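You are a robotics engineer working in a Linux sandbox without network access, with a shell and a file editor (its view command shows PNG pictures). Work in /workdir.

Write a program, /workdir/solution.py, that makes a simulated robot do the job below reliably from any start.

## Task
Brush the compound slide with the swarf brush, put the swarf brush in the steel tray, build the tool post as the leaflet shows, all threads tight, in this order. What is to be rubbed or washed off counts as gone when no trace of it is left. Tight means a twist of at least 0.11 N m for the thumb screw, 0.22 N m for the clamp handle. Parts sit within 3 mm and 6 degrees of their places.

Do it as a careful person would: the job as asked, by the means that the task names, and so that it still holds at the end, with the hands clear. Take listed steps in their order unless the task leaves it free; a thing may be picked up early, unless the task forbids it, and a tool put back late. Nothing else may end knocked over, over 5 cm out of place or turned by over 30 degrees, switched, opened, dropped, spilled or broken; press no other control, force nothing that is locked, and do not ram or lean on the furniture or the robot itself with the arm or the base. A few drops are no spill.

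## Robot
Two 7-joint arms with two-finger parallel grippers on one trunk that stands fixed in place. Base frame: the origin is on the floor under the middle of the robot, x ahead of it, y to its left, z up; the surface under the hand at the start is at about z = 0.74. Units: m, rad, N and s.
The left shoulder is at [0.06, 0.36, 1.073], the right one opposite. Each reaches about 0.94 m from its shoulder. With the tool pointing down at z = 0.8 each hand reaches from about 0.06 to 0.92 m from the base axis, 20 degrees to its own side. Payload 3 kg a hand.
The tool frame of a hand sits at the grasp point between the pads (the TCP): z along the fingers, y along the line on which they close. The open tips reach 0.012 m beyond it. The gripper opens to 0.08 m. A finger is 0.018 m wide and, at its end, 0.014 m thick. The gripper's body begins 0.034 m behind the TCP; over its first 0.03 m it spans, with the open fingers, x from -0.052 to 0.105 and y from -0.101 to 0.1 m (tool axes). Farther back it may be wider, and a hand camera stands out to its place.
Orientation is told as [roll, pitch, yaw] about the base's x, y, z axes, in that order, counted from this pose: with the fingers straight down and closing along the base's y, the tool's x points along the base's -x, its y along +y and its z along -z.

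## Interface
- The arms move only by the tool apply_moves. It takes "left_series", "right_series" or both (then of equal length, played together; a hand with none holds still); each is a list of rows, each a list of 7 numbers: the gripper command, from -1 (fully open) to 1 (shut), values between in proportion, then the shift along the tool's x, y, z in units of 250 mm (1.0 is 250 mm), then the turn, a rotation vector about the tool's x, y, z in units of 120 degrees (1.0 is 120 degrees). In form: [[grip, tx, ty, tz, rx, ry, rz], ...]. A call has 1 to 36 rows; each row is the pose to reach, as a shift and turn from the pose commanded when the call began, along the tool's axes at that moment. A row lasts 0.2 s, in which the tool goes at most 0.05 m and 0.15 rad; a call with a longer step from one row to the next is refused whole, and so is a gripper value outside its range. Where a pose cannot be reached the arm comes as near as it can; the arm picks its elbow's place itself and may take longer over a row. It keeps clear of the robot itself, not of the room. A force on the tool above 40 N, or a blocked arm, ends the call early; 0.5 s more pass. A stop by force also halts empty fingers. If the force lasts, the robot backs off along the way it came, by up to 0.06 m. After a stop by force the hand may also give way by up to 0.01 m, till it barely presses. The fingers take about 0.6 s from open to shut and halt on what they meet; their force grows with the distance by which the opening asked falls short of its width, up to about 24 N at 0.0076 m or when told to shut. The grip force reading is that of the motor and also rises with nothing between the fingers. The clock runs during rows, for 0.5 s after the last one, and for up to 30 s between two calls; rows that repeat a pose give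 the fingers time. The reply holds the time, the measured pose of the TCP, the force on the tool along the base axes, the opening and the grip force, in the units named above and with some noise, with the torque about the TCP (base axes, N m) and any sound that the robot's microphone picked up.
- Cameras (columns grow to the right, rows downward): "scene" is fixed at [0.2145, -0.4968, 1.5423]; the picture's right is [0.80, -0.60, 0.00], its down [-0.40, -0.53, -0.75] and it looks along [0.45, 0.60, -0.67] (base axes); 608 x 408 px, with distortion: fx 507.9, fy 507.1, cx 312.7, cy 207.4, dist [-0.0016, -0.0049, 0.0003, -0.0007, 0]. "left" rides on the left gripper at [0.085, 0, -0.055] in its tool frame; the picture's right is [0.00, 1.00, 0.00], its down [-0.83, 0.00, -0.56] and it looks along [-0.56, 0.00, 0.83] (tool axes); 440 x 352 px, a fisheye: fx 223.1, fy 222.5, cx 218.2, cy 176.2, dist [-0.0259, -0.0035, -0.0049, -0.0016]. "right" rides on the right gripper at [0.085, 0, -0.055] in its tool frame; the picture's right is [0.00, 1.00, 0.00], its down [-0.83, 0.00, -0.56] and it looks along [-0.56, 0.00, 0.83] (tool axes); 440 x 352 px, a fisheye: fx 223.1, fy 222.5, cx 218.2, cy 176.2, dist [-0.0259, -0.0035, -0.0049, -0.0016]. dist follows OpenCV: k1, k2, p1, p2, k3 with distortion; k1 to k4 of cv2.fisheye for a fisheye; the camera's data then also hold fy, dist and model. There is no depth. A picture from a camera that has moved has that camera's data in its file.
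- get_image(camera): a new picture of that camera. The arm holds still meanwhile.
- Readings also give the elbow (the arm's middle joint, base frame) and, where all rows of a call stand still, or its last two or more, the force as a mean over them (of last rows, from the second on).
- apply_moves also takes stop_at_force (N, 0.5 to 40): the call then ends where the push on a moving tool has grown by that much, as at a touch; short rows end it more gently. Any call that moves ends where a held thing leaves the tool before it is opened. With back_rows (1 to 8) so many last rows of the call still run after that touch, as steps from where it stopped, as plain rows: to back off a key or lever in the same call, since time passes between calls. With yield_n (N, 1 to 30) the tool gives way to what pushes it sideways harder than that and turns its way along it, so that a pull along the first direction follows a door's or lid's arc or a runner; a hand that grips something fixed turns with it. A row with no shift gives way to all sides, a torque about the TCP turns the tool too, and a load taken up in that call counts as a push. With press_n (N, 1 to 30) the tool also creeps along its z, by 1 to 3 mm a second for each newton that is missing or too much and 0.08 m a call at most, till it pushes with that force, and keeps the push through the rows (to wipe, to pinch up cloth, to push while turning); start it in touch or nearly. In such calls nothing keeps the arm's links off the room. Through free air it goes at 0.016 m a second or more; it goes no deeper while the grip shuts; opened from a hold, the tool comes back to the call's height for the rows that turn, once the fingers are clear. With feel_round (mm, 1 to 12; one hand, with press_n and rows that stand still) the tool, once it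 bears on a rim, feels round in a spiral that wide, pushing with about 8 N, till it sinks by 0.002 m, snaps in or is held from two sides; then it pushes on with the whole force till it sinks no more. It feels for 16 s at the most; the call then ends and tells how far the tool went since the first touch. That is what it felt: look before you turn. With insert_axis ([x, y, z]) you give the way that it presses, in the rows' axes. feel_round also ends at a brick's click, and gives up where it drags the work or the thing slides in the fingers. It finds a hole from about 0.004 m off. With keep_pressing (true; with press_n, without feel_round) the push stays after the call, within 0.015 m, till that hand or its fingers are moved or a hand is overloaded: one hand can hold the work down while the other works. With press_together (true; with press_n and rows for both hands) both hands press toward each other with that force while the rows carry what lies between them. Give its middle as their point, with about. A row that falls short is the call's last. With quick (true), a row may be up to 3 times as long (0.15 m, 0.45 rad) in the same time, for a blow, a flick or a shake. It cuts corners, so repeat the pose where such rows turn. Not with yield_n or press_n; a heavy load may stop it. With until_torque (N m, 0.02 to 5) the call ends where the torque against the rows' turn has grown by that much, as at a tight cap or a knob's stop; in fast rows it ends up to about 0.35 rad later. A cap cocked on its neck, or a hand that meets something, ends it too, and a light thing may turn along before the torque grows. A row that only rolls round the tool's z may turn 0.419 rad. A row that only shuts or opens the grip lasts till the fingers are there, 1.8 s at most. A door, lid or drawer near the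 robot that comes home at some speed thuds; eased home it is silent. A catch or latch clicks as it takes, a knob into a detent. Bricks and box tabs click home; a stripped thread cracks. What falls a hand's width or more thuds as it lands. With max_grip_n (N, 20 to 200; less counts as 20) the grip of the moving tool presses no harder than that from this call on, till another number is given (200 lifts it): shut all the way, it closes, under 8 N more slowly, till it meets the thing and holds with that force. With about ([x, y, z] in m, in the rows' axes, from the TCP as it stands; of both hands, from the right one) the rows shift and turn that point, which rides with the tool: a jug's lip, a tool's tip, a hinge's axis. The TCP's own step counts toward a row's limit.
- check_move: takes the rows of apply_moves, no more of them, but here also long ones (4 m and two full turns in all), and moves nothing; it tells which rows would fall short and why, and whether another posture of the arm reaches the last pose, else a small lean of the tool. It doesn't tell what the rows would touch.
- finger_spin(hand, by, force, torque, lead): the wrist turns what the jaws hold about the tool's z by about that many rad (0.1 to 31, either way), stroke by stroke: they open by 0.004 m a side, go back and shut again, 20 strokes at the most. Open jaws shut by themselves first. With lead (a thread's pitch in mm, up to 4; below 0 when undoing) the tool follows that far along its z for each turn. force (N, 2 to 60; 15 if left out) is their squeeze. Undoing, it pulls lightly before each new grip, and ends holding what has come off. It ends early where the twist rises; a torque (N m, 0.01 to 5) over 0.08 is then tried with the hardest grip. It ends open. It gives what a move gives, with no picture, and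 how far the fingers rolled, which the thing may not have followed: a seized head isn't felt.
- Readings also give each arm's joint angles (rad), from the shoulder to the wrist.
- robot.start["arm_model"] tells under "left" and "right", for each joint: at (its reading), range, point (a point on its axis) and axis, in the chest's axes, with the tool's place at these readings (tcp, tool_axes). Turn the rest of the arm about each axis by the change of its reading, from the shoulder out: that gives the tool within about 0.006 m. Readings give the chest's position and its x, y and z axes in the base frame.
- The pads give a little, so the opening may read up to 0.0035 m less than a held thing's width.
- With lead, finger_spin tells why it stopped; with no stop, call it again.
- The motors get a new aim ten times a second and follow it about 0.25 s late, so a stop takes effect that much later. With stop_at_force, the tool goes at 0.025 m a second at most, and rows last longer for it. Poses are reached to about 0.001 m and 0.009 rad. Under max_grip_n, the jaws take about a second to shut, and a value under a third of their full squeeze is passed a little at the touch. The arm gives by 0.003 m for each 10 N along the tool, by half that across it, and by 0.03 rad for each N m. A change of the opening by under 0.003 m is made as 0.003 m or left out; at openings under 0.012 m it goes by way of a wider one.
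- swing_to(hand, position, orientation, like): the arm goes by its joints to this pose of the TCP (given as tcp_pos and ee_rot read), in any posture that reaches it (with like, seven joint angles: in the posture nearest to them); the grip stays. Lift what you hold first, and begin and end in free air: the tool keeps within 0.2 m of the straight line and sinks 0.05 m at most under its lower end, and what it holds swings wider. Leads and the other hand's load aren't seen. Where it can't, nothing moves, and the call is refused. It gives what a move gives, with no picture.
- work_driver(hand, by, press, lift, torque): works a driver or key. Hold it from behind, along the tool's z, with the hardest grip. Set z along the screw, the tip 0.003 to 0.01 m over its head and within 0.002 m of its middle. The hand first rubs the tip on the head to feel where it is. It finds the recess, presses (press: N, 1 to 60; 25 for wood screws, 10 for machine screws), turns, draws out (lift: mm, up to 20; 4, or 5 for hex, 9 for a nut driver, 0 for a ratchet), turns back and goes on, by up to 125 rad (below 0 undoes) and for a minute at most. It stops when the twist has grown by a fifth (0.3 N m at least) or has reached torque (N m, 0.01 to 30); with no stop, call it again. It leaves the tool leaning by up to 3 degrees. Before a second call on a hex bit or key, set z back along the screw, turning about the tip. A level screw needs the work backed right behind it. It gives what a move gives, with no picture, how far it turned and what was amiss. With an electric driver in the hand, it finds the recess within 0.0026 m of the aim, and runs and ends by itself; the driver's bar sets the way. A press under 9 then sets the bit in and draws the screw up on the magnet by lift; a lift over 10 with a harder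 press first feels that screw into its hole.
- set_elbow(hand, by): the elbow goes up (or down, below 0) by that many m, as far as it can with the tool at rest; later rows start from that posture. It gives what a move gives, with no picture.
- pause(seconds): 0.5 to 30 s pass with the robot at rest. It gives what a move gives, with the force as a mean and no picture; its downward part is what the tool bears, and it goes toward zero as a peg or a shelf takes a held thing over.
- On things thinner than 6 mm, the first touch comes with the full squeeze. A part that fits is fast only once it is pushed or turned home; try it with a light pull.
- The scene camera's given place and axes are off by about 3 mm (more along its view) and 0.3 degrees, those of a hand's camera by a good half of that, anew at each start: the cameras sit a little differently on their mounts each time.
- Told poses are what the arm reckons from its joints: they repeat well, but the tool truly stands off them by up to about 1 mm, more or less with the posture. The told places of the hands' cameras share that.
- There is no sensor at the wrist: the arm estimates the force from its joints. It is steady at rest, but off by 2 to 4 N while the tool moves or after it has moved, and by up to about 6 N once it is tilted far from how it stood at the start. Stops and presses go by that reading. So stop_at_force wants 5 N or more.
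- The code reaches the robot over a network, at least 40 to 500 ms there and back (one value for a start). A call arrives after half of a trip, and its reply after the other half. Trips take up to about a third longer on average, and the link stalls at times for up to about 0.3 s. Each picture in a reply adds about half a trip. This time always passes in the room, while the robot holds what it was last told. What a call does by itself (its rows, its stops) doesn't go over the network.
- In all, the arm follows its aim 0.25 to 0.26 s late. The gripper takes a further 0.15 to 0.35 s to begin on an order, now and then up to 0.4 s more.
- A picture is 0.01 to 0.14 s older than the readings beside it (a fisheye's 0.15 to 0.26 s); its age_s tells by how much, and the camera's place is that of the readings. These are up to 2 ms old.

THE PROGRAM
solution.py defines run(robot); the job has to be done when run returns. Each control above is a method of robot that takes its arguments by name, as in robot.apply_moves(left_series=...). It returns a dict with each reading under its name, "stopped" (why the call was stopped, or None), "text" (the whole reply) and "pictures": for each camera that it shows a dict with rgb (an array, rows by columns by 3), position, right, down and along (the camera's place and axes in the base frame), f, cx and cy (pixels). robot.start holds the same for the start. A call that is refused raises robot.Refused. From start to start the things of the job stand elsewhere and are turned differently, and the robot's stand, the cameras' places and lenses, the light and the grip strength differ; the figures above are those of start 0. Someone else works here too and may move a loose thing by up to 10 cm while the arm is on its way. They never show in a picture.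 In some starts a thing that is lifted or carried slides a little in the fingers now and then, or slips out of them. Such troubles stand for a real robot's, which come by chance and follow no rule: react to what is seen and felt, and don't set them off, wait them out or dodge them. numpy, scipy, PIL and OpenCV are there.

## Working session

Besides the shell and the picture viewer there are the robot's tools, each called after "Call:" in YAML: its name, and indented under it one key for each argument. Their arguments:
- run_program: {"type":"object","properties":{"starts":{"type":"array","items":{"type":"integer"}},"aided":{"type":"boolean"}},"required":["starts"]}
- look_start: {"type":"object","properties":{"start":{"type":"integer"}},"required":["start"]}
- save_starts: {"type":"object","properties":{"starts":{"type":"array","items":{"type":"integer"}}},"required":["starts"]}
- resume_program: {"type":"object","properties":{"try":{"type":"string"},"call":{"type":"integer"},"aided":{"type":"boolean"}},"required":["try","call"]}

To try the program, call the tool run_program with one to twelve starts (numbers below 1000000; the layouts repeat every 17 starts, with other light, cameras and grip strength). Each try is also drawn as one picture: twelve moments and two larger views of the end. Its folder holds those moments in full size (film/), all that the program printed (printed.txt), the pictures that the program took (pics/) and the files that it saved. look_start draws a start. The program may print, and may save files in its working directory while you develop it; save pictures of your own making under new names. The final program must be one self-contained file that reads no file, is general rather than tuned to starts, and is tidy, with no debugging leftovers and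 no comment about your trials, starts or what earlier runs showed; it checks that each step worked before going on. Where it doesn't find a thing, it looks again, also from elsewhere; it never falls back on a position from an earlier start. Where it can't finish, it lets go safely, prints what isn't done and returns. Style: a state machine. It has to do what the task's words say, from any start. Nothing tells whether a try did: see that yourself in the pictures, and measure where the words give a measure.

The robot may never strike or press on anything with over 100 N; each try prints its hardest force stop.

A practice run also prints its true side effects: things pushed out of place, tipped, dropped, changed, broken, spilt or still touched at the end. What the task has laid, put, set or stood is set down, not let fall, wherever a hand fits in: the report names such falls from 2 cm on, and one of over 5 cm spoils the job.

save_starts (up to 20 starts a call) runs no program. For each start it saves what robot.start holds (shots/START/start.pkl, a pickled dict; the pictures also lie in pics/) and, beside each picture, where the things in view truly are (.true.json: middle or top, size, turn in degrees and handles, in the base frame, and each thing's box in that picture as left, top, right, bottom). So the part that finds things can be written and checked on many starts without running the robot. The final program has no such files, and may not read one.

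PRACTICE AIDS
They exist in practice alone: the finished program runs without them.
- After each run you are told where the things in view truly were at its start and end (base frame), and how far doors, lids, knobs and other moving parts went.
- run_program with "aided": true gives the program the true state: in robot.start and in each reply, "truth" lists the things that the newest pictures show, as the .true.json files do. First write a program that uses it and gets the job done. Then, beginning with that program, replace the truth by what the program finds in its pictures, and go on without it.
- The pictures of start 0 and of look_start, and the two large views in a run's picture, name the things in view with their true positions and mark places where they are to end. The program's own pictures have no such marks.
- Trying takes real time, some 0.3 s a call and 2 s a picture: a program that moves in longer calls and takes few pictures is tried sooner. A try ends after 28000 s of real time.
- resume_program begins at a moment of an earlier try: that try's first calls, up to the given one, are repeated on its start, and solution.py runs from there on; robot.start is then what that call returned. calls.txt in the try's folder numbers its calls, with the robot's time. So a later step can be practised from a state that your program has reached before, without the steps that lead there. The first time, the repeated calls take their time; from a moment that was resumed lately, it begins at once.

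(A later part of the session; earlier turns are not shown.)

Call:
resume_program:
  try: "046_start34"
  call: 320
  aided: true

```text
start 34: the program ran to its end; ended at 1127 s after 180 calls; force stops 0; side effects: post handle is still touched; picture: runs/054_start34/film.png
truly, at the start (base frame, m): swarf brush middle [0.66, 0.3, 0.768], turned -90.0 degrees; compound slide middle [0.77, 0.074, 0.803], turned -90.0 degrees; post tray top [0.745, 0.437, 0.759], turned -90.0 degrees; index pin middle [0.626, -0.073, 0.765], turned -56.0 degrees; centre sleeve middle [0.771, -0.24, 0.776], turned 130.0 degrees; tool turret middle [0.853, 0.29, 0.776], turned -174.0 degrees; blue turning tool middle [0.783, 0.347, 0.768], turned -90.0 degrees; red turning tool middle [0.782, -0.085, 0.768], turned 90.0 degrees; thrust washer middle [0.66, -0.143, 0.764], turned -90.0 degrees; spacing collar middle [0.66, -0.232, 0.762], turned -120.0 degrees; thumb screw middle [0.871, -0.027, 0.762], turned -71.0 degrees; thumb screw middle [0.599, -0.172, 0.756], turned 123.0 degrees; thumb screw middle [0.628, 0.019, 0.762], turned 149.0 degrees; thumb screw middle [0.749, 0.269, 0.762], turned 117.0 degrees; clamp handle middle [0.8, -0.16, 0.781], turned 0.0 degrees; green brush bristles middle [0.66, 0.199, 0.769], turned to 0.6 degrees (shut 0.0, open 50.0)
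truly, at the end (base frame, m): swarf brush middle [0.66, 0.3, 0.768], turned -90.0 degrees; compound slide middle [0.769, 0.074, 0.803], turned -90.0 degrees; post tray top [0.745, 0.436, 0.759], turned -90.0 degrees; tool turret middle [0.769, 0.134, 0.802], turned 180.0 degrees; blue turning tool middle [0.783, 0.346, 0.768], turned -90.0 degrees; red turning tool middle [0.782, -0.086, 0.768], turned 90.0 degrees; thrust washer middle [0.769, 0.134, 0.825], turned -67.0 degrees; spacing collar middle [0.769, 0.134, 0.834], turned -94.0 degrees; thumb screw middle [0.871, -0.027, 0.762], turned -71.0 degrees; thumb screw middle [0.659, 0.136, 0.776], turned -159.0 degrees; thumb screw middle [0.628, 0.018, 0.762], turned 148.0 degrees; thumb screw middle [0.749, 0.269, 0.762], turned 117.0 degrees; clamp handle middle [0.802, 0.138, 0.868], turned 8.0 degrees; tool post board middle [0.745, 0.114, 0.755], turned -90.0 degrees; green brush bristles middle [0.66, 0.199, 0.769], turned to 0.6 degrees (shut 0.0, open 50.0); leaflet middle [1.011, 0.062, 0.873], turned -87.0 degrees
truly, parts that move: green brush bristles turns from 0 (shut) to 50 (open) degrees: 0.6 at the start, 0.6 to 0.6 on the way, 0.6 at the end
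```

```bash
cd /workdir; cat runs/054_start34/log.txt | cut -c1-220
```

```text
[320 0s] plan stroke left 1.36 tilt 11.98 run 180 opening 41.1 [ 0.   0.  -0.5] 145.0
[324 833s] reached  [ 0.3   0.53 -0.28]
[325 833s] REL reached past -40.7 yaw 115.0 [0.841, 0.895] 868.0 torque [-0.25  0.14  0.1 ] force [0.8 0.7 1.1] open 40.6 16s collar -87.0
[326 836s] grip clamp handle 27.6 [4.4 0.2 0.9]
[327 838s] stroke 0.6 25 25.21 force [ 4.9 -0.7  1.5] 
[328 838s] REL at 90 past -15.7 yaw 90.0 [0.841, 0.895] 868.0 torque [ 0.02  0.05 -0.03] force [ 4.9 -0.7  1.5] open 27.6 30s collar -87.0
[338 857s] REL probe 1359.3 past -80.7 yaw 155.0 [0.841, 0.895] 868.0 torque [-0.15 -0.31 -0.04] force [5.3 0.7 1. ] open 27.6 64s collar -87.0
[340 858s] REL probe 1349.3 past -90.7 yaw 165.0 [0.841, 0.896] 868.0 torque [-0.18 -0.19  0.  ] force [1.1 2.9 1. ] open 27.6 73s collar -87.0
[342 860s] REL probe 1339.3 past -100.7 yaw 175.0 [0.841, 0.896] 868.0 torque [-0.1  -0.09  0.04] force [1.7 2.1 1. ] open 27.6 81s collar -87.0
[344 862s] REL probe 1329.3 past -110.7 yaw -175.0 [0.841, 0.896] 869.0 torque [-0.19 -0.18 -0.09] force [2.2 1.6 1.3] open 27.6 90s collar -87.0
[346 864s] REL probe 1319.3 past -120.7 yaw -165.0 [0.842, 0.896] 869.0 torque [-0.03 -0.08 -0.1 ] force [1.1 2.1 3.1] open 27.6 97s collar -87.0
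[348 866s] REL probe 1309.3 past -130.7 yaw -155.0 [0.842, 0.896] 869.0 torque [-0.24 -0.12 -0.08] force [1.2 1.2 1.9] open 27.6 104s collar -87.0
[392 960s] REL unscrewed past -6.7 yaw 81.0 [0.848, 0.902] 875.0 torque [ 0.02 -0.21 -0.02] force [ 2.4 -0.7 -0.9] open 27.6 311s collar -87.0
[394 962s] REL lifted past -6.7 yaw 81.0 [0.849, 0.904] 876.0 torque [-0.02 -0.2  -0.05] force [ 4.7 -1.7 -2.3] open 27.6 321s collar -87.0
[396 966s] REL sank past -6.7 yaw 81.0 [0.848, 0.902] 875.0 torque [ 0.07 -0.13 -0.02] force [-0.1 -1.5 -0.2] open 27.6 335s collar -87.0
[399 970s] REL first past -180.0 yaw -99.0 [0.847, 0.901] 874.0 torque [-0.02 -0.12  0.07] force [ 3.6 -0.7 -0.3] open 27.6 353s collar -87.0
[442 1062s] REL probe 1320 past -118.0 yaw -161.0 [0.842, 0.896] 869.0 torque [-0.13 -0.11  0.05] force [-0.1  0.   3.2] open 27.3 571s collar -87.0
[444 1064s] REL probe 1330 past -108.0 yaw -171.0 [0.842, 0.896] 869.0 torque [-0.2  -0.01  0.08] force [-0.2 -0.4  3. ] open 27.3 579s collar -87.0
[446 1066s] REL probe 1340 past -98.0 yaw 179.0 [0.842, 0.896] 869.0 torque [-0.17  0.07  0.07] force [ 0.8 -0.7  3.8] open 27.3 588s collar -87.0
[448 1068s] REL probe 1350 past -88.0 yaw 169.0 [0.841, 0.896] 869.0 torque [0.02 0.06 0.11] force [ 1.2 -0.9  3.4] open 27.3 596s collar -87.0
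[450 1070s] REL probe 1360 past -79.0 yaw 160.0 [0.841, 0.896] 868.0 torque [-0.07  0.02  0.08] force [2.8 0.3 3. ] open 27.3 605s collar -87.0
[452 1071s] REL probe 1370 past -68.0 yaw 149.0 [0.841, 0.896] 868.0 torque [-0.15 -0.04  0.07] force [2.5 1.1 2.9] open 27.3 614s collar -87.0
[454 1073s] REL probe 1380 past -58.0 yaw 139.0 [0.841, 0.895] 868.0 torque [-0.11 -0.14  0.14] force [2.  1.  3.7] open 27.3 623s collar -87.0
[456 1075s] REL probe 1390 past -48.0 yaw 129.0 [0.841, 0.895] 868.0 torque [-0.12 -0.1   0.09] force [3.7 0.5 1.5] open 27.3 632s collar -87.0
[458 1077s] REL probe 1400 past -38.0 yaw 119.0 [0.841, 0.895] 868.0 torque [-0.26 -0.02  0.06] force [ 4.9 -0.9  1. ] open 27.3 640s collar -87.0
[460 1078s] REL probe 1410 past -28.0 yaw 109.0 [0.841, 0.895] 868.0 torque [-0.03  0.03  0.21] force [3.9 0.5 2.3] open 27.3 648s collar -87.0
[462 1080s] REL probe 1420 past -19.0 yaw 100.0 [0.841, 0.895] 868.0 torque [ 0.03 -0.01  0.06] force [ 4.9 -1.   1.6] open 27.3 656s collar -87.0
[464 1082s] REL probe 1430 past -9.0 yaw 90.0 [0.841, 0.895] 868.0 torque [-0.17 -0.14  0.16] force [ 4.  -0.5  1.2] open 27.3 665s collar -87.0
[470 1094s] REL hand 0 past 2.0 yaw 79.0 [0.841, 0.895] 868.0 torque [ 0.   -0.05  0.14] force [ 0.  -0.2  0.2] open 27.6 689s collar -87.0
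[472 1096s] REL hand 10 past 12.0 yaw 69.0 [0.841, 0.895] 868.0 torque [-0.12 -0.03  0.01] force [ 0.1  0.5 -1.3] open 27.6 700s collar -87.0
[474 1098s] REL hand 20 past 22.0 yaw 59.0 [0.841, 0.895] 868.0 torque [-0.15 -0.02  0.09] force [ 0.3 -1.  -1.2] open 27.6 711s collar -87.0
[476 1100s] REL hand 30 past 31.0 yaw 50.0 [0.841, 0.895] 868.0 torque [-0.1  -0.19  0.08] force [-1.9  2.4 -0.3] open 27.6 722s collar -88.0
[478 1102s] REL hand 40 past 41.0 yaw 40.0 [0.841, 0.895] 868.0 torque [-0.04 -0.13  0.14] force [-1.9  2.   0.7] open 27.6 733s collar -88.0
[480 1104s] REL hand 50 past 50.0 yaw 31.0 [0.841, 0.895] 868.0 torque [-0.21 -0.12  0.14] force [-0.4  0.8 -0.1] open 27.6 743s collar -88.0
[482 1106s] REL hand 60 past 56.0 yaw 25.0 [0.841, 0.895] 868.0 torque [-0.04 -0.08  0.24] force [ 0.2 -0.7  0.4] open 27.6 754s collar -89.0
[484 1109s] REL hand 70 past 56.0 yaw 25.0 [0.841, 0.895] 868.0 torque [-0.18 -0.07  0.17] force [-0.5  0.3 -0.2] open 27.6 764s collar -89.0
[486 1111s] REL hand 80 past 56.0 yaw 25.0 [0.841, 0.895] 868.0 torque [-0.31 -0.11  0.32] force [-1.8  3.1  0.9] open 27.6 773s collar -90.0
[488 1113s] REL hand 90 past 57.0 yaw 24.0 [0.841, 0.895] 868.0 torque [-0.17  0.09  0.26] force [-0.3  3.   0.2] open 27.6 784s collar -90.0
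[490 1115s] REL hand 100 past 57.0 yaw 24.0 [0.841, 0.895] 868.0 torque [-0.26 -0.03  0.03] force [0.  3.4 0.2] open 27.6 795s collar -91.0
[492 1117s] REL hand 110 past 58.0 yaw 23.0 [0.841, 0.895] 868.0 torque [-0.13  0.04  0.18] force [ 1.6  3.6 -0.3] open 27.6 806s collar -91.0
[494 1119s] REL hand 120 past 58.0 yaw 23.0 [0.841, 0.895] 868.0 torque [-0.05  0.14  0.24] force [ 2.2  3.4 -0.8] open 27.6 817s collar -91.0
[496 1122s] REL hand 130 past 58.0 yaw 23.0 [0.841, 0.895] 868.0 torque [-0.17  0.13  0.18] force [ 3.1  2.2 -0.8] open 27.6 828s collar -91.0
[498 1124s] REL hand 140 past 65.0 yaw 16.0 [0.841, 0.895] 868.0 torque [-0.44 -0.07  0.5 ] force [ 1.3  3.1 -0.8] open 27.6 838s collar -92.0
[500 1126s] REL hand 150 past 73.0 yaw 8.0 [0.841, 0.895] 868.0 torque [-0.48  0.    0.85] force [ 0.4  4.6 -0.6] open 28.0 849s collar -93.0
[500 1126s] END real 849s
```

```bash
cd /workdir && wc -l src/* && cat src/l*
```

```text
   237 src/a_geometry.py
   138 src/b_things.py
   150 src/c_camera.py
    91 src/d_fit.py
    34 src/e_hand.py
   300 src/f_find.py
   243 src/g_arm.py
   322 src/h_plan.py
   140 src/i_bench.py
   193 src/j_eyes.py
   416 src/k_work.py
   352 src/l_job.py
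  2616 total


# ---------------------------------------------------------------- the job

class State(Enum):
    ORIENT = 'find the board'
    SURVEY = 'find the things'
    SECURE = 'stand the leaning screws in their rack'
    BRUSH = 'brush the compound slide'
    STOW = 'put the swarf brush in the tray'
    FIT = 'fit'
    ALIGN = 'align'
    SCREW_IN = 'screw in'
    TIGHTEN = 'tighten'
    RUN_DOWN = 'screw down'
    CLAMP = 'pull tight'
    INSPECT = 'inspect the tool post'
    RECOVER = 'empty the hands'
    FINISH = 'take the hands away'
    DONE = 'end'


@dataclass(eq=False)
class Step:
    state: State
    seat: Seat = None
    done: bool = False
    rounds: int = 0

    def __str__(self):
        return f'{self.state.value} the {self.seat.kind.name}' if self.seat else self.state.value


def all_steps():
    """The job in the leaflet's order. Screwing shakes what is loose, so parts are aligned as they get clamped."""
    pin, sleeve, turret, red, blue, *screws, washer, collar, handle = SEATS
    steps = [(State.BRUSH,), (State.STOW,)] + [(State.FIT, seat) for seat in (pin, sleeve, turret, red, blue)]
    for screw, tool in itertools.zip_longest(screws, (blue, red)):
        align = [(State.ALIGN, tool)] if tool else []
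        steps += align + [(State.FIT, screw), (State.SCREW_IN, screw)] + align
    steps += [(State.ALIGN, blue), (State.ALIGN, red)] + [(State.TIGHTEN, screw) for screw in screws]
    steps += [(State.ALIGN, turret)] + [(State.FIT, seat) for seat in (washer, collar, handle)]
    steps += [(State.RUN_DOWN, handle), (State.ALIGN, turret), (State.CLAMP, handle), (State.INSPECT,)]
    return [Step(*step) for step in steps]


class Job(Worker):
    """The state machine: each state's method does its step, checks it and names the next state."""
    TRIES = 8

    def __init__(self, robot):
        super().__init__(robot)
        self.robot = robot
        self.steps, self.secured, self.turned = all_steps(), set(), Counter()
        self.setbacks, self.chance = Counter(), np.random.default_rng(0)
        self.surveys = 0
        self.swarf = self.vantage = self.unproven = self.counted = None
        self.faults = []

    def run(self):
        """Go from state to state. A reckoning that comes to no result counts as a setback like any other."""
        state = State.ORIENT
        while state is not State.DONE:
            try:
                enter(self, state)
                state = getattr(self, state.name.lower())()
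            except (Setback, ArithmeticError, LookupError, ValueError) as setback:
                print(f'{state.name.lower()}: {setback}')
                trace('SETBACK', setback)
                self.setbacks[self.stage()] += 1
                state = State.RECOVER if self.tries() <= self.TRIES + 1 else State.DONE
        undone = dict.fromkeys([str(step) for step in self.open_steps()] + self.faults)
        print('Not done: ' + '; '.join(undone) if undone else 'The job is done.')

    def open_steps(self):
        fitted = self.bench.fitted if self.bench else {}
        return [step for step in self.steps if not (step.seat in fitted if step.state is State.FIT else step.done)]

    @property
    def step(self):
        return next(iter(self.open_steps()), None)

    def stage(self):
        return self.step, len(self.secured)

    def tries(self):
        return self.setbacks[self.stage()]

    def doubt(self, *shape):
        """Chance costs, so that what has failed is not tried in just the same way again."""
        return self.chance.uniform(0, min(self.tries(), 2), shape)

    def leaning(self):
        """The screws that lie against an edge, off which they may slip and roll away."""
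        tilts = {screw: angle_between(screw.pose[:3, 2], UP) for screw in self.bench.spare(SCREW)}
        return [screw for screw, tilt in tilts.items()
                if screw not in self.secured and min(abs(tilt - rest) for rest in SCREW.rests) > 5]

    def due(self):
        if self.leaning() and len(self.secured) < 7:
            return State.SECURE
        return self.step.state if self.step else State.FINISH

    def advance(self):
        self.step.done, self.unproven = True, None
        return self.due()

    def sits(self, views):
        """Whether the views show the unproven part in its seat, as far down as it has been screwed."""
        seat, part = self.unproven
        left = max(1 - self.turned[seat] / seat.turns, 0) if seat.twist else 0
        seated = shift(z=seat.short * left) @ self.bench.seat_pose(seat)
        poses = [seated]
        if part.kind is HANDLE:
            poses = [seated @ turn('z', heading(inv(seated) @ part.pose)), with_lever(seated, views)]
        allowed = 2.5 if part.kind in TOOLS else 1.3 if part.kind is TURRET else 0.95
        return misfit(self.bench, part, poses, views) < allowed

    def prove(self, arm):
        """See that the unproven part sits, from where the hand is, and from either side of that if it must be."""
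        seat, part = self.unproven
        above, views = arm.pose, [self.look_from(arm, arm.pose)]
        if seat in self.bench.fitted:
            self.locate(self.bench.the(seat.carrier), views)
        if not self.sits(views):
            arm.set_opening(WIDE_OPEN)
            if not self.sits(views + [self.look_from(arm, shift(z=30) @ above @ shift(y=way)) for way in (60, -60)]):
                raise Setback(f'the {part.kind.name} does not sit in its place')

    def orient(self):
        if self.tries():
            for arm in self.arms:
                self.park(arm)
        self.bench = find_bench([arm.view(None if self.tries() else self.robot.start['pictures'][arm.side]) for arm in self.arms])
        return State.SURVEY

    def survey(self):
        views = self.look_around((0, 45, -45)[self.surveys % 3])
        if not self.surveys:
            calibrate(self.bench, views, self.arms)
        if self.unproven:
            seat, part = self.unproven
            for carrier in dict.fromkeys((SLIDE, seat.carrier)):
                track(self.bench, self.bench.the(carrier), views)
            if self.sits(nearest_views(views, self.bench.seat_pose(seat)[:3, 3], 4)):
                self.bench.fitted[seat] = part
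            elif part.kind is not HANDLE:
                self.bench.fitted.pop(seat, None)
            self.unproven = None
        find_things(self.bench, views, self.arms)
        for arm in self.arms:
            arm.offset = shift(*arm.pads)
        self.surveys += 1
        return self.due()

    def secure(self):
        screw = self.leaning()[0]
        holes = self.bench.stands(screw)
        if holes and self.tries() < 3:
            self.leave(*self.bring(screw, holes[0], self.doubt))
        self.secured.add(screw)
        return self.due()

    def brush(self):
        """Sweep ever deeper until two looks in a row find no swarf, or only the slide's own pattern stays."""
        brush, slide = self.bench.the(BRUSH), self.bench.the(SLIDE)
        arm, drop = self.bring(brush, self.bench.sweep(self.bench.terrain(brush)), self.doubt)
        terrain = drop.route.terrain
        if self.swarf is None:
            points = apply(slide.pose, SWARF + [(x, y, 0.5) for x in ticks(40, 12) for y in ticks(34, 12)])
            self.vantage = inv(slide.pose) @ arm.vantage(points, terrain)
            self.swarf = self.look_at_swarf(arm, self.vantage, terrain)
        left = [1.0]
        for deeper in DIPS:
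            drop = drop.route.drop(arm)
            if drop.place is not drop.route.goal:
                raise Setback('the swarf brush has turned in the fingers')
            self.sweep(arm, drop, deeper)
            left.append(swarf_left(self.swarf, self.look_at_swarf(arm, self.vantage, terrain)))
            if max(left[-2:]) < 0.3:
                break
        if left[-1] > 0.6 or left[-2] - left[-1] > 0.3:
            raise Setback('some swarf does not come off')
        return self.advance()

    def stow(self):
        brush = self.bench.the(BRUSH)
        arm, drop = self.bring(brush, self.bench.tray_place(), self.doubt)
        self.leave(arm, drop)
        self.locate(brush, [self.look_from(arm, shift(z=70) @ arm.pose)])
        if not self.bench.in_tray(brush):
            raise Setback('the swarf brush does not lie in the tray')
        return self.advance()

    def fit(self):
        seat = self.step.seat
        parts = self.bench.spare(seat.kind)
        if not parts:
            raise Setback(f'no {seat.kind.name} is found')
        for step in self.steps:
            step.done &= step.seat is not seat
        part = parts[self.tries() // 2 % len(parts)]
        arm, drop = self.bring(part, self.bench.goal(seat), self.doubt)
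        self.unproven, self.turned[seat], self.counted = (seat, part), 0, drop.local
        self.let_go(arm, drop.opening)
        self.prove(arm)
        self.bench.fitted[seat], self.unproven = part, None
        return self.due()

    def measure(self, seat):
        """How far a fitted part is off its seat, where 1 is just allowed."""
        views = self.look_at_post()
        self.locate(self.bench.the(seat.carrier), views)
        return misfit(self.bench, self.bench.fitted[seat], [self.bench.seat_pose(seat)], views)

    def align(self):
        """See that a part lies well within its place; if not, ease off any screw that clamps it and slide it there."""
        step, seat = self.step, self.step.seat
        part, off = self.bench.fitted[seat], self.measure(seat)
        clamping = [other for other in self.steps
                    if other.state is State.SCREW_IN and other.done and other.seat.pose[0, 3] == seat.pose[0, 3]]
        if off < min(0.45 + 0.1 * (step.rounds + len(clamping)), 1):
            return self.advance()
        step.rounds += 1
        if np.isinf(off) or step.rounds % 8 == 0:
            self.unproven = (seat, part) if part.kind in TOOLS and not clamping else None
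            raise Setback(f'the {part.kind.name} does not stay in its place')
        for other in clamping:
            other.done = False
            self.wind(other.seat, other.seat.turns - 0.35)
        if clamping:
            self.measure(seat)
        self.nudge(part, self.bench.seat_pose(seat), self.doubt)
        return self.due()

    def wind(self, seat, turns):
        """Turn a screw in or out till it has had so many turns; returns the arm."""
        screw = self.bench.fitted[seat]
        pick, run = self.reach_screw(screw, self.doubt)
        while abs(way := np.clip(360 * (turns - self.turned[seat]), -run, run)) > 10:
            self.grip_anew(pick, screw, max(-way, 0))
            self.stroke(pick.arm, screw.place, way)
            self.turned[seat] += (way - 2) / 360
        self.turned[seat] = min(self.turned[seat], seat.turns)
        self.let_go(pick.arm, pick.opening)
        return pick.arm

    def screw_in(self):
        """Give a screw all its turns and a little more."""
        seat = self.step.seat
        screw = self.bench.fitted[seat]
        self.unproven, screw.pose = (seat, screw), shift(z=self.bench.seat_pose(seat)[2, 3] + 2 - screw.place[2]) @ screw.pose
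        self.prove(self.wind(seat, seat.turns + 1 / 6))
        return self.advance()

    def tighten(self):
        """Turn a screw until a stroke is resisted at once with the twist, and then snatch it round some more."""
        seat = self.step.seat
        screw = self.bench.fitted[seat]
        pick, run = self.reach_screw(screw, self.doubt)
        for _ in range(8):
            self.grip_anew(pick, screw)
            if self.stroke(pick.arm, screw.place, run, seat.twist) < 26:
                break
        else:
            self.faults.append(str(self.step))
        for _ in range(7):
            self.grip_anew(pick, screw, snatch=min(run, 90))
        self.let_go(pick.arm, pick.opening)
        return self.advance()

    def overturn(self, seat):
        """The angle by which a threaded part has come past its last full turn."""
        return 360 * (self.turned[seat] - seat.turns)

    def count_turn(self, seat):
        """Count the angle by which the handle has come round on the slide since the last count, and return it."""
        before, self.counted = self.counted, inv(self.bench.the(SLIDE).pose) @ self.bench.fitted[seat].pose
        angle = clockwise(before[:3, 0], self.counted[:3, 0])
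        self.turned[seat] += angle / 360
        trace('turned', angle, 'past', self.overturn(seat))
        return angle

    def swing(self, seat, angle, by_lever=False):
        """Turn the handle on by its hub, and see how far it comes; returns the angle by which it lags behind the hand.

        Where friction is not enough, the fingers slip round the hub until one of them bears on the lever.
        """
        handle = self.bench.fitted[seat]
        self.unproven = seat, handle
        pick, run = self.reach_fitted(handle, self.doubt, True, by_lever)
        gap = by_lever * lever_gap(inv(pick.hold))
        self.grip_anew(pick, handle)
        swung = self.stroke(pick.arm, handle.place, min(angle + gap, run), pace=5 if by_lever else 12)
        handle.pose = handle.pose @ turn('z', -np.clip(CLAMPING_TURN - self.overturn(seat), 0, max(swung, 0)))
        self.let_go(pick.arm, pick.opening)
        self.prove(pick.arm)
        return swung - self.count_turn(seat)

    def run_down(self):
        """Turn the handle until it is about to bear on the collar, or no longer follows the fingers."""
        seat = self.step.seat
        self.count_turn(seat)
        for _ in range(40):
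            if self.overturn(seat) > -90 or self.swing(seat, -40 - self.overturn(seat)) > 20:
                return self.advance()
        raise Setback('the clamp handle does not go down its thread')

    def clamp(self):
        """Turn the handle until it holds out against the fingers, well past its last turn or three times over."""
        seat, held_out = self.step.seat, 0
        self.count_turn(seat)
        for _ in range(20):
            if self.swing(seat, max(CLAMPING_TURN - self.overturn(seat), 0) + 30, by_lever=True) > 12:
                held_out += 1
                if self.overturn(seat) > CLAMPING_TURN or held_out == 3:
                    return self.advance()
        raise Setback('the clamp handle does not get tight')

    def inspect(self):
        """See that the later steps have left the earlier parts in their places."""
        views = self.look_at_post()
        self.locate(self.bench.the(SLIDE), views)
        for seat, part in self.bench.fitted.items():
            if TURRET in (seat.kind, seat.carrier) and misfit(self.bench, part, [self.bench.seat_pose(seat)], views) > 1:
                self.faults.append(f'keep the {part.kind.name} in its place')
        return self.advance()

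    def recover(self):
        """Empty the hands and take them off the work."""
        for arm in self.out:
            arm.rest()
            holding = arm.asked == 0 and arm.opening > 1
            if holding and arm.load and arm.load not in (self.unproven or ()):
                self.put_away(arm, self.doubt)
            elif holding:
                self.let_go(arm, arm.opening + 5)
            elif self.bench:
                self.lose_load(arm)
                arm.feel(arm.pose @ shift(z=-BACK_OFF), 5, 15)
        if self.tries() >= self.TRIES:
            return State.FINISH
        return State.SURVEY if self.bench else State.ORIENT

    def finish(self):
        for arm in self.arms:
            self.park(arm)
        return State.DONE


def run(robot):
    Job(robot).run()
```

```bash
cd /workdir && cat src/k*
```

```text
# ---------------------------------------------------------------- taking, placing and turning

SURVEY_LANES = {'left': (260, 130, 0), 'right': (-390, -260, -130)}
PITCH, MOST_TWIST, CLAMPING_TURN = 1.5, 0.6, 45
# Where else to try when a part lands on a rim: along the line of sight, which is less sure, and across it.
PECKS = np.array(sorted(((1.15 * (x + y % 2 / 2), y) for x in range(-6, 7) for y in range(-3, 4)),
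                        key=lambda at: np.hypot(at[0], 1.4 * at[1]))[1:61])
# What tilts in the fingers once it has landed on a rim, and is then best laid down flat.
FLIMSY = (WASHER,)
# How far from the board's middle a thing that slips from the fingers is still safe from the table's edge.
INLAND = np.array([95, 330])


def spiral(hand, middle, angle, pitch=0.0, pace=21):
    """Poses that turn the hand clockwise about the vertical through a point, sinking by the pitch for each turn."""
    angles = np.linspace(0, angle, int(abs(angle) // (pace if hand[2, 2] < -0.9999 else min(pace, 8))) + 2)[1:]
    return [shift(z=-pitch * part / 360) @ twirled(hand, middle, -part) for part in angles]


def clockwise(first, second):
    """The angle, from -90 on, by which the second direction lies clockwise of the first when seen from above."""
    return (np.degrees(np.arctan2(first[1], first[0]) - np.arctan2(second[1], second[0])) + 90) % 360 - 90


def lever_gap(grasps):
    """About the angle by which fingers at these poses on the handle's hub slip round it before one meets the lever."""
    return (heading(grasps) + 45) % 180


class Worker:
    """Works on the bench with one arm at a time, while the other one waits aside."""

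    def __init__(self, robot):
        self.arms = [Arm(robot, 'left'), Arm(robot, 'right')]
        self.out, self.bench = list(self.arms), None

    def park(self, arm):
        if arm in self.out:
            terrain = self.bench.terrain(arm.load) if self.bench else Terrain(arm.pose[:3, 3], [])
            arm.travel(shift(470, 500 if arm.side == 'left' else -500, 1060) @ DOWN, terrain, 60)
            self.out.remove(arm)

    def use(self, arm):
        for other in self.arms:
            if other is not arm:
                self.park(other)
        self.out = [arm]

    def look(self, arm):
        view = arm.view()
        view.expect(self.bench.scene())
        return view

    def look_from(self, arm, pose):
        """A view from this pose, or from one higher up and nearer the shoulder where that is needed."""
        inward, terrain = unit((arm.chain.points[0] - pose[:3, 3]) * (1, 1, 0)), self.bench.terrain(arm.load)
        poses = np.array([arm.raised(shift(*inward * way) @ pose, terrain) for way in range(0, 200, 20)])
        arm.travel(poses[np.argmin(arm.chain.solve(poses)[1] + 0.25 * np.arange(len(poses)))], terrain, 60)
        return self.look(arm)

    def look_around(self, aside):
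        """Views of the whole bench from its near and from its far side, with their lanes shifted aside."""
        views = []
        for arm in sorted(self.arms, key=lambda arm: arm not in self.out):
            self.use(arm)
            arm.set_opening(WIDE_OPEN)
            lanes = SURVEY_LANES[arm.side]
            poses = [shift(-85, y + aside, 135) @ DOWN for y in lanes]
            poses += [shift(17, y + aside, 130) @ turn('y', -15) @ turn('z', 180) @ DOWN for y in lanes[::-1]]
            views += [self.look_from(arm, self.bench.board.pose @ pose) for pose in poses]
        return views

    def look_over(self, arm, hand):
        """Views of what is before the hand at this pose: from above on either side, and from close by."""
        side = np.sign(dot(hand[:3, 1], arm.pose[:3, 3] - hand[:3, 3]) + 1e-9)
        poses = [shift(z=80) @ hand @ shift(y=80 * way) for way in (side, -side)]
        return [self.look_from(arm, pose) for pose in poses + [shift(z=25) @ hand @ shift(z=-BACK_OFF)]]

    def locate(self, thing, views):
        if not confirm(self.bench, thing, views):
            raise Setback(f'the {thing.kind.name} is no longer where it was')

    def locate_below(self, arm, thing, view):
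        """Locate a thing in this view, or else from higher up."""
        above = shift(z=70) @ arm.pose
        for way in (0, 70, -70):
            if confirm(self.bench, thing, [view]):
                return
            view = self.look_from(arm, above @ shift(y=way))
        self.locate(thing, [view])

    def close_in(self, thing, route):
        """Look at the thing closely, following it if it lies otherwise than was thought; returns the pick."""
        views, sure = [], False
        while (pick := route.pick(thing)) and not sure and len(views) < 9:
            self.use(pick.arm)
            pick.arm.set_opening(max(pick.opening, 40))
            views += self.look_over(pick.arm, pick.hand)
            sure = confirm(self.bench, thing, views[-3:])
            if not sure and not find_nearby(self.bench, thing, views):
                break
        if pick and sure:
            return pick
        self.bench.things.remove(thing)
        self.bench.mirages.append(thing)
        raise Setback(f'the {thing.kind.name} ' + ('is not where it was seen' if pick else 'cannot be got at'))

    def take(self, thing, route):
        """Grip the thing and lift it clear; returns the arm that holds it."""
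        pick = self.close_in(thing, route)
        arm = pick.arm
        self.reach(arm, pick.hand, pick.opening)
        if pick.drag is not None:
            self.drag(arm, thing, pick.drag)
            raise Setback(f'the {thing.kind.name} had to be drawn into the open')
        arm.set_opening(0)
        trace('grip', thing.kind.name, arm.opening, 'for', pick.width, arm.force)
        missed = point_in(inv(arm.pose), pick.hand[:3, 3]) * (1, 0, 1)
        arm.square = arm.holds(pick.width)
        askew = arm.opening > 3 and abs(arm.opening - pick.width) < 8
        if not (arm.square or askew and arm.feel(shift(z=6) @ arm.pose, 2, 16)):
            raise Setback(f'the {thing.kind.name} is not between the fingers as meant')
        arm.load, arm.width = thing, pick.width if arm.square else arm.opening + 1
        arm.hold = arm.grasped = shift(*missed) @ pick.hold
        self.lift(arm, route.terrain)
        self.feel_load(arm)
        return arm

    def lift(self, arm, terrain):
        """Raise the load clear of everything; from near the table's edge it goes in over the board on its way up."""
        board, start = self.bench.board.pose, shift(z=12) @ arm.pose
        place = point_in(inv(board), arm.load.place)[:2]
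        inward, shares = board[:3, :2] @ (place.clip(-INLAND, INLAND) - place), np.arange(0, 1, 0.1)
        needed = arm.clear_heights(np.array([shift(*inward * share) @ start for share in shares]), terrain, 4) - start[2, 3]
        end = arm.raised(shift(*inward) @ start, terrain, max(needed.max(), 8))
        rise = ((needed - shares * (end - start)[2, 3]) / (1 - shares)).max()
        arm.move(shift(z=max(rise, 0)) @ start, end, stride=12, slack=20)

    def drag(self, arm, thing, way):
        """Press the shut fingertips lightly on a thing and draw it along."""
        arm.feel(shift(z=-12) @ arm.pose, 0.7)
        pressed = shift(z=-1.5) @ arm.pose
        arm.play([pressed] * 2 + between(pressed, shift(*way) @ pressed, 3), stop_at_force=3 * TOUCH)
        trace('dragged', arm.stopped, (arm.pose - pressed)[:3, 3], arm.force)
        thing.pose = shift(*way) @ thing.pose
        self.let_go(arm, 0)

    def reach(self, arm, hand, opening):
        """Bring the opened fingers in along their length."""
        self.use(arm)
        before, terrain = hand @ shift(z=-BACK_OFF), self.bench.terrain()
        arm.set_opening(opening)
        arm.travel(arm.raised(before, terrain), terrain, 20)
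        arm.move(before, stride=20)
        arm.feel(hand, 3, TOUCH + 2)
        trace('reached', arm.stopped or '', point_in(inv(arm.pose), hand[:3, 3]))
        if arm.short_of(hand) > 2.5:
            raise Setback('the fingers do not get round the thing')

    @staticmethod
    def feel_load(arm):
        if abs(arm.opening + 1 - arm.width) > 4:
            raise Setback(f'the {arm.load.kind.name} has slipped in the fingers')

    def check_load(self, arm):
        """Make sure that the load is still held, and see how; returns the view."""
        self.feel_load(arm)
        view = self.look(arm)
        check_hold(self.bench, arm, view)
        return view

    def carry(self, arm, route):
        """Bring the load over the place where it is best put, and make sure of both; returns the drop."""
        def hand():
            return shift(*drop.place.anchor.pose[:3, :3] @ drop.place.aside) @ drop.pose @ inv(arm.hold)

        drop = route.drop(arm)
        for _ in range(4):
            planned = hand()
            arm.travel(arm.raised(planned, route.terrain), route.terrain, 20)
            view = self.check_load(arm)
            if drop.place.anchor is not self.bench.board:
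                self.locate_below(arm, drop.place.anchor, view)
            change = step_between(planned, hand())
            if norm(change[:3]) < 3 and norm(change[3:]) < 0.08:
                return drop
            drop = route.drop(arm)
        raise Setback(f'the {arm.load.kind.name} does not keep still in the fingers')

    def bring(self, thing, goal, doubt):
        """Take a thing to its goal, by way of stops if need be; returns the arm, which still holds it, and the drop."""
        for _ in range(4):
            terrain = self.bench.terrain(thing)
            route = Route(thing.kind, goal, self.bench.stops(thing, terrain), terrain, self.arms, doubt)
            arm = next((arm for arm in self.arms if arm.load is thing), None) or self.take(thing, route)
            drop = self.deliver(arm, route)
            if drop.place is goal:
                return arm, drop
            self.leave(arm, drop)
        raise Setback(f'no hold is found to bring the {thing.kind.name} to its place')

    def deliver(self, arm, route):
        """Carry the load on and, unless it is to work there, let it down; if it misses at first, look once more."""
        drop = self.carry(arm, route)
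        if not drop.place.reaches and not self.lower(arm, drop, insist=False):
            drop = self.carry(arm, route)
            self.lower(arm, drop, insist=True)
        return drop

    def lower(self, arm, drop, insist):
        """Let the load down until it bears at its place, feeling for the way in where it catches above that.

        Unless told to insist, it gives up, and tells so, if the load lands on the first rim.
        """
        place, goal = drop.place, drop.pose @ inv(arm.hold)
        start, free = shift(*place.anchor.pose[:3, :3] @ place.aside) @ goal, max(place.catches, default=8) + 7
        arm.move(*(shift(z=height) @ start for height in (max(arm.pose[2, 3] - goal[2, 3], free), free + 12, free)))
        if any(place.aside):
            self.slide_in(arm, shift(z=2.5) @ start, shift(z=2.5) @ goal)
        across = unit(goal[:3, 1] * (1, 1, 0))
        pecks = PECKS[:12] if arm.load.kind in FLIMSY else PECKS
        shifts = iter([shift(*aside) for aside in pecks @ [np.cross(across, UP), across]])
        twirls = iter([twirled(np.eye(4), drop.pose[:3, 3], way * angle) for angle in (2, 4, 6, 8) for way in (1, -1)])
        aim, jams, home = goal, 0, drop.lift + (3.5 if place.catches else 15)
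        while (height := self.sink(arm, aim, place.catches)) > home or drop.run and not self.thread_on(arm, drop.run):
            rims = [catch for catch in place.catches if -6 < height - catch < (np.inf if catch == place.catches[0] else 3)]
            if rims and rims[0] == place.catches[0] and not insist:
                return False
            if rims:
                changes = twirls if place.keyed and rims[0] == place.catches[-1] else shifts
                aim = self.peck(arm, (change @ goal for change in changes), height)
            elif place.catches and (jams := jams + 1) < 5:
                arm.feel(shift(z=max(height - 8, -2)) @ aim, 0.7, 2 * TOUCH)
                trace('pushed', (arm.pose - aim)[:3, 3], arm.force)
            else:
                raise Setback(f'the {arm.load.kind.name} does not go down to its place')
        if place.catches and not drop.run:
            self.check_load(arm)
            off, tilt = norm(arm.load.place - drop.pose[:3, 3]), angle_between(arm.load.pose[:3, 2], drop.pose[:3, 2])
            if off > drop.lift + 7 or tilt > 20:
                raise Setback(f'the {arm.load.kind.name} has given way in the fingers')
        return True

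    @staticmethod
    def slide_in(arm, start, end):
        arm.feel(start, 4)
        arm.feel(end, 1.5)
        trace('slid in', arm.stopped, (arm.pose - end)[:3, 3], arm.force)
        if arm.short_of(end) > 2.5:
            raise Setback(f'the {arm.load.kind.name} does not go into its slot')

    @staticmethod
    def sink(arm, aim, catches):
        """Go down, slowest past the catches, until the load bears or is past the aim; returns the height over that."""
        heights = [arm.pose[2, 3] - aim[2, 3]]
        while heights[-1] > -4:
            heights.append(heights[-1] - (0.7 if any(-3 < heights[-1] - catch < 5 for catch in (*catches, 0)) else 2.2))
        arm.play([shift(z=height) @ aim for height in heights + heights[-1:]], stop_at_force=TOUCH)
        trace('sank', (arm.stopped or 'free')[:18], (arm.pose - aim)[:3, 3], arm.force, arm.opening)
        return arm.pose[2, 3] - aim[2, 3]

    @staticmethod
    def peck(arm, aims, height):
        """Try the aims gently in turn, from a rim at this height; returns the first at which the load goes in."""
        for aim in aims:
            lifted = shift(z=aim[2, 3] + height + 2 - arm.pose[2, 3]) @ arm.pose
            poses = [lifted] * 2 + [shift(z=height + above) @ aim for above in (2, 2, 0.5, -1, -2.2, -2.2)]
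            arm.play(poses, stop_at_force=3 * TOUCH)
            trace('peck', (arm.pose - aim)[:3, 3] - height * UP, arm.force, arm.stopped)
            if arm.pose[2, 3] - aim[2, 3] < height - 1.6:
                return aim
        raise Setback(f'the {arm.load.kind.name} does not find its way in')

    def thread_on(self, arm, run):
        """Turn the load by the run, and tell whether it then withstands a light pull; if not, turn it back."""
        start, middle = arm.pose, arm.load.place
        self.stroke(arm, middle, run)
        lifted = shift(z=5) @ arm.pose
        arm.feel(lifted, 0.7)
        caught = arm.short_of(lifted) > 3.3
        trace('pulled', caught, arm.short_of(lifted), arm.force)
        if not caught:
            arm.move(lifted, shift(z=5) @ start)
        return caught

    @staticmethod
    def let_go(arm, opening):
        arm.set_opening(opening)
        arm.load = None
        arm.move(arm.pose @ shift(z=-BACK_OFF), stride=10, slack=10)

    def leave(self, arm, drop):
        thing = arm.load
        self.let_go(arm, drop.opening)
        thing.pose = drop.pose

    def lose_load(self, arm):
        """Reckon that what the hand held has fallen straight down, which is where to look for it first."""
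        thing, arm.load = arm.load, None
        if thing:
            thing.pose = min(thing.pose, self.bench.terrain(thing).settled(thing.kind, thing.pose[None])[0],
                             key=lambda pose: pose[2, 3])

    def put_away(self, arm, doubt):
        """Set the load down at a stop, or, if it is not held as it should be, by touch on a bare spot."""
        thing, terrain = arm.load, self.bench.terrain(arm.load)
        arm.move(arm.raised(arm.pose, terrain, 10), stride=10, slack=30)
        stops = (self.bench.clearings(thing.kind, terrain) if thing.kind in FLIMSY else []) + self.bench.stops(thing, terrain)
        try:
            if not stops:
                raise Setback(f'no place is found to put the {thing.kind.name}')
            self.feel_load(arm)
            self.leave(arm, self.deliver(arm, Route(thing.kind, stops[0], stops[1:], terrain, self.arms, doubt)))
        except Setback:
            spots = apply(self.bench.board.pose, self.bench.bare_spots(terrain))
            spot = min(spots, key=lambda spot: norm(spot - arm.chain.points[0]))
            hand = shift(*spot) @ turn('z', heading(arm.pose @ DOWN)) @ DOWN
            arm.travel(arm.raised(hand, terrain, 60), terrain, 20)
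            arm.feel(hand, 2.5)
            self.let_go(arm, arm.opening + 12)

    def look_at_swarf(self, arm, vantage, terrain):
        slide = self.bench.the(SLIDE)
        arm.travel(arm.raised(slide.pose @ vantage, terrain), terrain, 60)
        view = self.check_load(arm)
        self.locate(slide, [view])
        view.expect(self.bench.scene())
        return swarf_grain(slide, view)

    @staticmethod
    def sweep(arm, drop, deeper):
        """One bout of strokes to and fro over the swarf."""
        slide, terrain = drop.place.anchor, drop.route.terrain
        middle = shift(z=drop.lift - deeper) @ drop.local @ inv(arm.hold)
        arm.travel(arm.raised(slide.pose @ middle, terrain), terrain, 20)
        arm.move(slide.pose @ middle, stride=10, slack=10)
        arm.move(*[slide.pose @ shift(*corner) @ middle for corner in [*STROKES, (0, 0)]], stride=16, slack=10)
        arm.move(shift(z=40) @ arm.pose, stride=16, slack=20)

    def best_grip(self, part, doubt, threaded=False, by_lever=False):
        """The cost and the pick of the best grip on a part that is fitted, and how far the part can be turned then."""
        grasps = grasps_of(part.kind)
        upright = np.flatnonzero((grasps.poses[:, 2, 2] < -0.78) & (grasps.widths == grasps.widths[0]))
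        firm = upright[np.argsort(grasps.costs[upright])[:700]]
        grasps = Grasps(grasps.poses[firm], grasps.widths[firm], grasps.costs[firm])
        place = Place(part, SPINS if threaded else symmetries(part.kind), threaded=threaded)
        table = Table(place, grasps, self.bench.terrain(part), self.arms)
        costs = table.costs[..., :len(symmetries(part.kind))] + (grasps.costs + doubt(*table.costs.shape[:2]))[..., None]
        costs += [[[2 * (arm not in self.out)]] for arm in self.arms]
        if by_lever:
            gaps = lever_gap(grasps.poses)[:, None]
            costs += np.where(15 * table.runs[..., :1] > gaps + 30, (gaps / 35) ** 2, 30)
        cost, index = cheapest(costs)
        opening = np.roll(table.openings[index[1]], -index[2])[:table.runs[index] + 1].min()
        trace('plan stroke', self.arms[index[0]].side, cost, 'tilt', angle_between(table.hands[index[1:]][:3, 2], -UP), 'run', 15 * table.runs[index], 'opening', opening, grasps.poses[index[1]][:3, 3], heading(grasps.poses[index[1]]))
        pick = Pick(self.arms[index[0]], table.hands[index[1:]], opening, inv(grasps.poses[index[1]]), grasps.widths[0])
        return cost, pick, 15 * table.runs[index]

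    def reach_fitted(self, part, doubt, threaded=False, by_lever=False):
        """Bring the fingers round a part that is fitted; returns the pick, and how far the part can be turned then."""
        cost, pick, run = self.best_grip(part, doubt, threaded, by_lever)
        if np.isinf(cost):
            raise Setback(f'no way is found to grip the {part.kind.name}')
        self.reach(pick.arm, pick.hand, pick.opening)
        return pick, run

    def reach_screw(self, screw, doubt):
        """Bring the fingers round a screw to turn it, after a look at the turret, which swivels when screws are turned."""
        pick = self.best_grip(screw, doubt, threaded=True)[1]
        self.use(pick.arm)
        self.locate_below(pick.arm, self.bench.the(TURRET), self.look_from(pick.arm, pick.hand @ shift(z=-BACK_OFF)))
        return self.reach_fitted(screw, doubt, threaded=True)

    @staticmethod
    def grip_anew(pick, part, angle=0.0, snatch=0.0):
        """Take the opened fingers round a part to this angle from the pick, and shut them.

        With a snatch they shut while the hand is already turning on by that much, which bites harder than a steady grip.
        """
        arm, start = pick.arm, twirled(pick.hand, part.place, -angle)
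        here = arm.aim @ arm.offset
        turned = clockwise(pick.hand[:3, 1], here[:3, 1]) - angle
        back = [here, here, *spiral(start, part.place, turned)[::-1], start]
        onward = spiral(start, part.place, snatch, pace=max(snatch / 6.5, 1))
        arm.follow(back + onward, 4, [pick.opening] * len(back) + [0])
        trace('grip', part.kind.name, arm.opening, arm.force)
        if not arm.holds(pick.width):
            raise Setback(f'the {part.kind.name} is not between the fingers as meant')

    @staticmethod
    def stroke(arm, middle, run, twist=MOST_TWIST, pace=21):
        """Turn the hand about a point by the run, or until it is resisted with the twist; returns the angle."""
        start = arm.pose
        arm.play(spiral(start, middle, run, PITCH, pace), until_torque=twist)
        trace('stroke', twist, run, clockwise(start[:3, 1], arm.pose[:3, 1]), 'force', arm.force, 'STOP' if arm.stopped else '')
        return clockwise(start[:3, 1], arm.pose[:3, 1])

    def nudge(self, part, pose, doubt):
        """Grip a fitted part and slide it the little way to this pose, or else just swivel it by one of its screws."""
        handholds = [thing for thing in self.bench.group(part) if thing is part or thing.kind is SCREW]
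        held = min(handholds, key=lambda thing: self.best_grip(thing, doubt)[0] + 3 * (thing is not part))
        if held is not part:
            pose = shift(*part.place - pose[:3, 3]) @ pose
        pick, _ = self.reach_fitted(held, doubt)
        self.grip_anew(pick, held)
        pick.arm.feel(pose @ inv(part.pose) @ pick.hand, 1, 2 * TOUCH)
        self.bench.move(part, pose)
        self.let_go(pick.arm, pick.opening)

    def look_at_post(self):
        """Views of the tool post from the near side, by the arm that is at work."""
        arm, middle = self.out[0], self.bench.the(TURRET).place
        arm.set_opening(WIDE_OPEN)
        return [self.look_from(arm, shift(*middle + (-30, way, 110)) @ turn('z', -way / 2) @ DOWN) for way in (70, 0, -70)]
```

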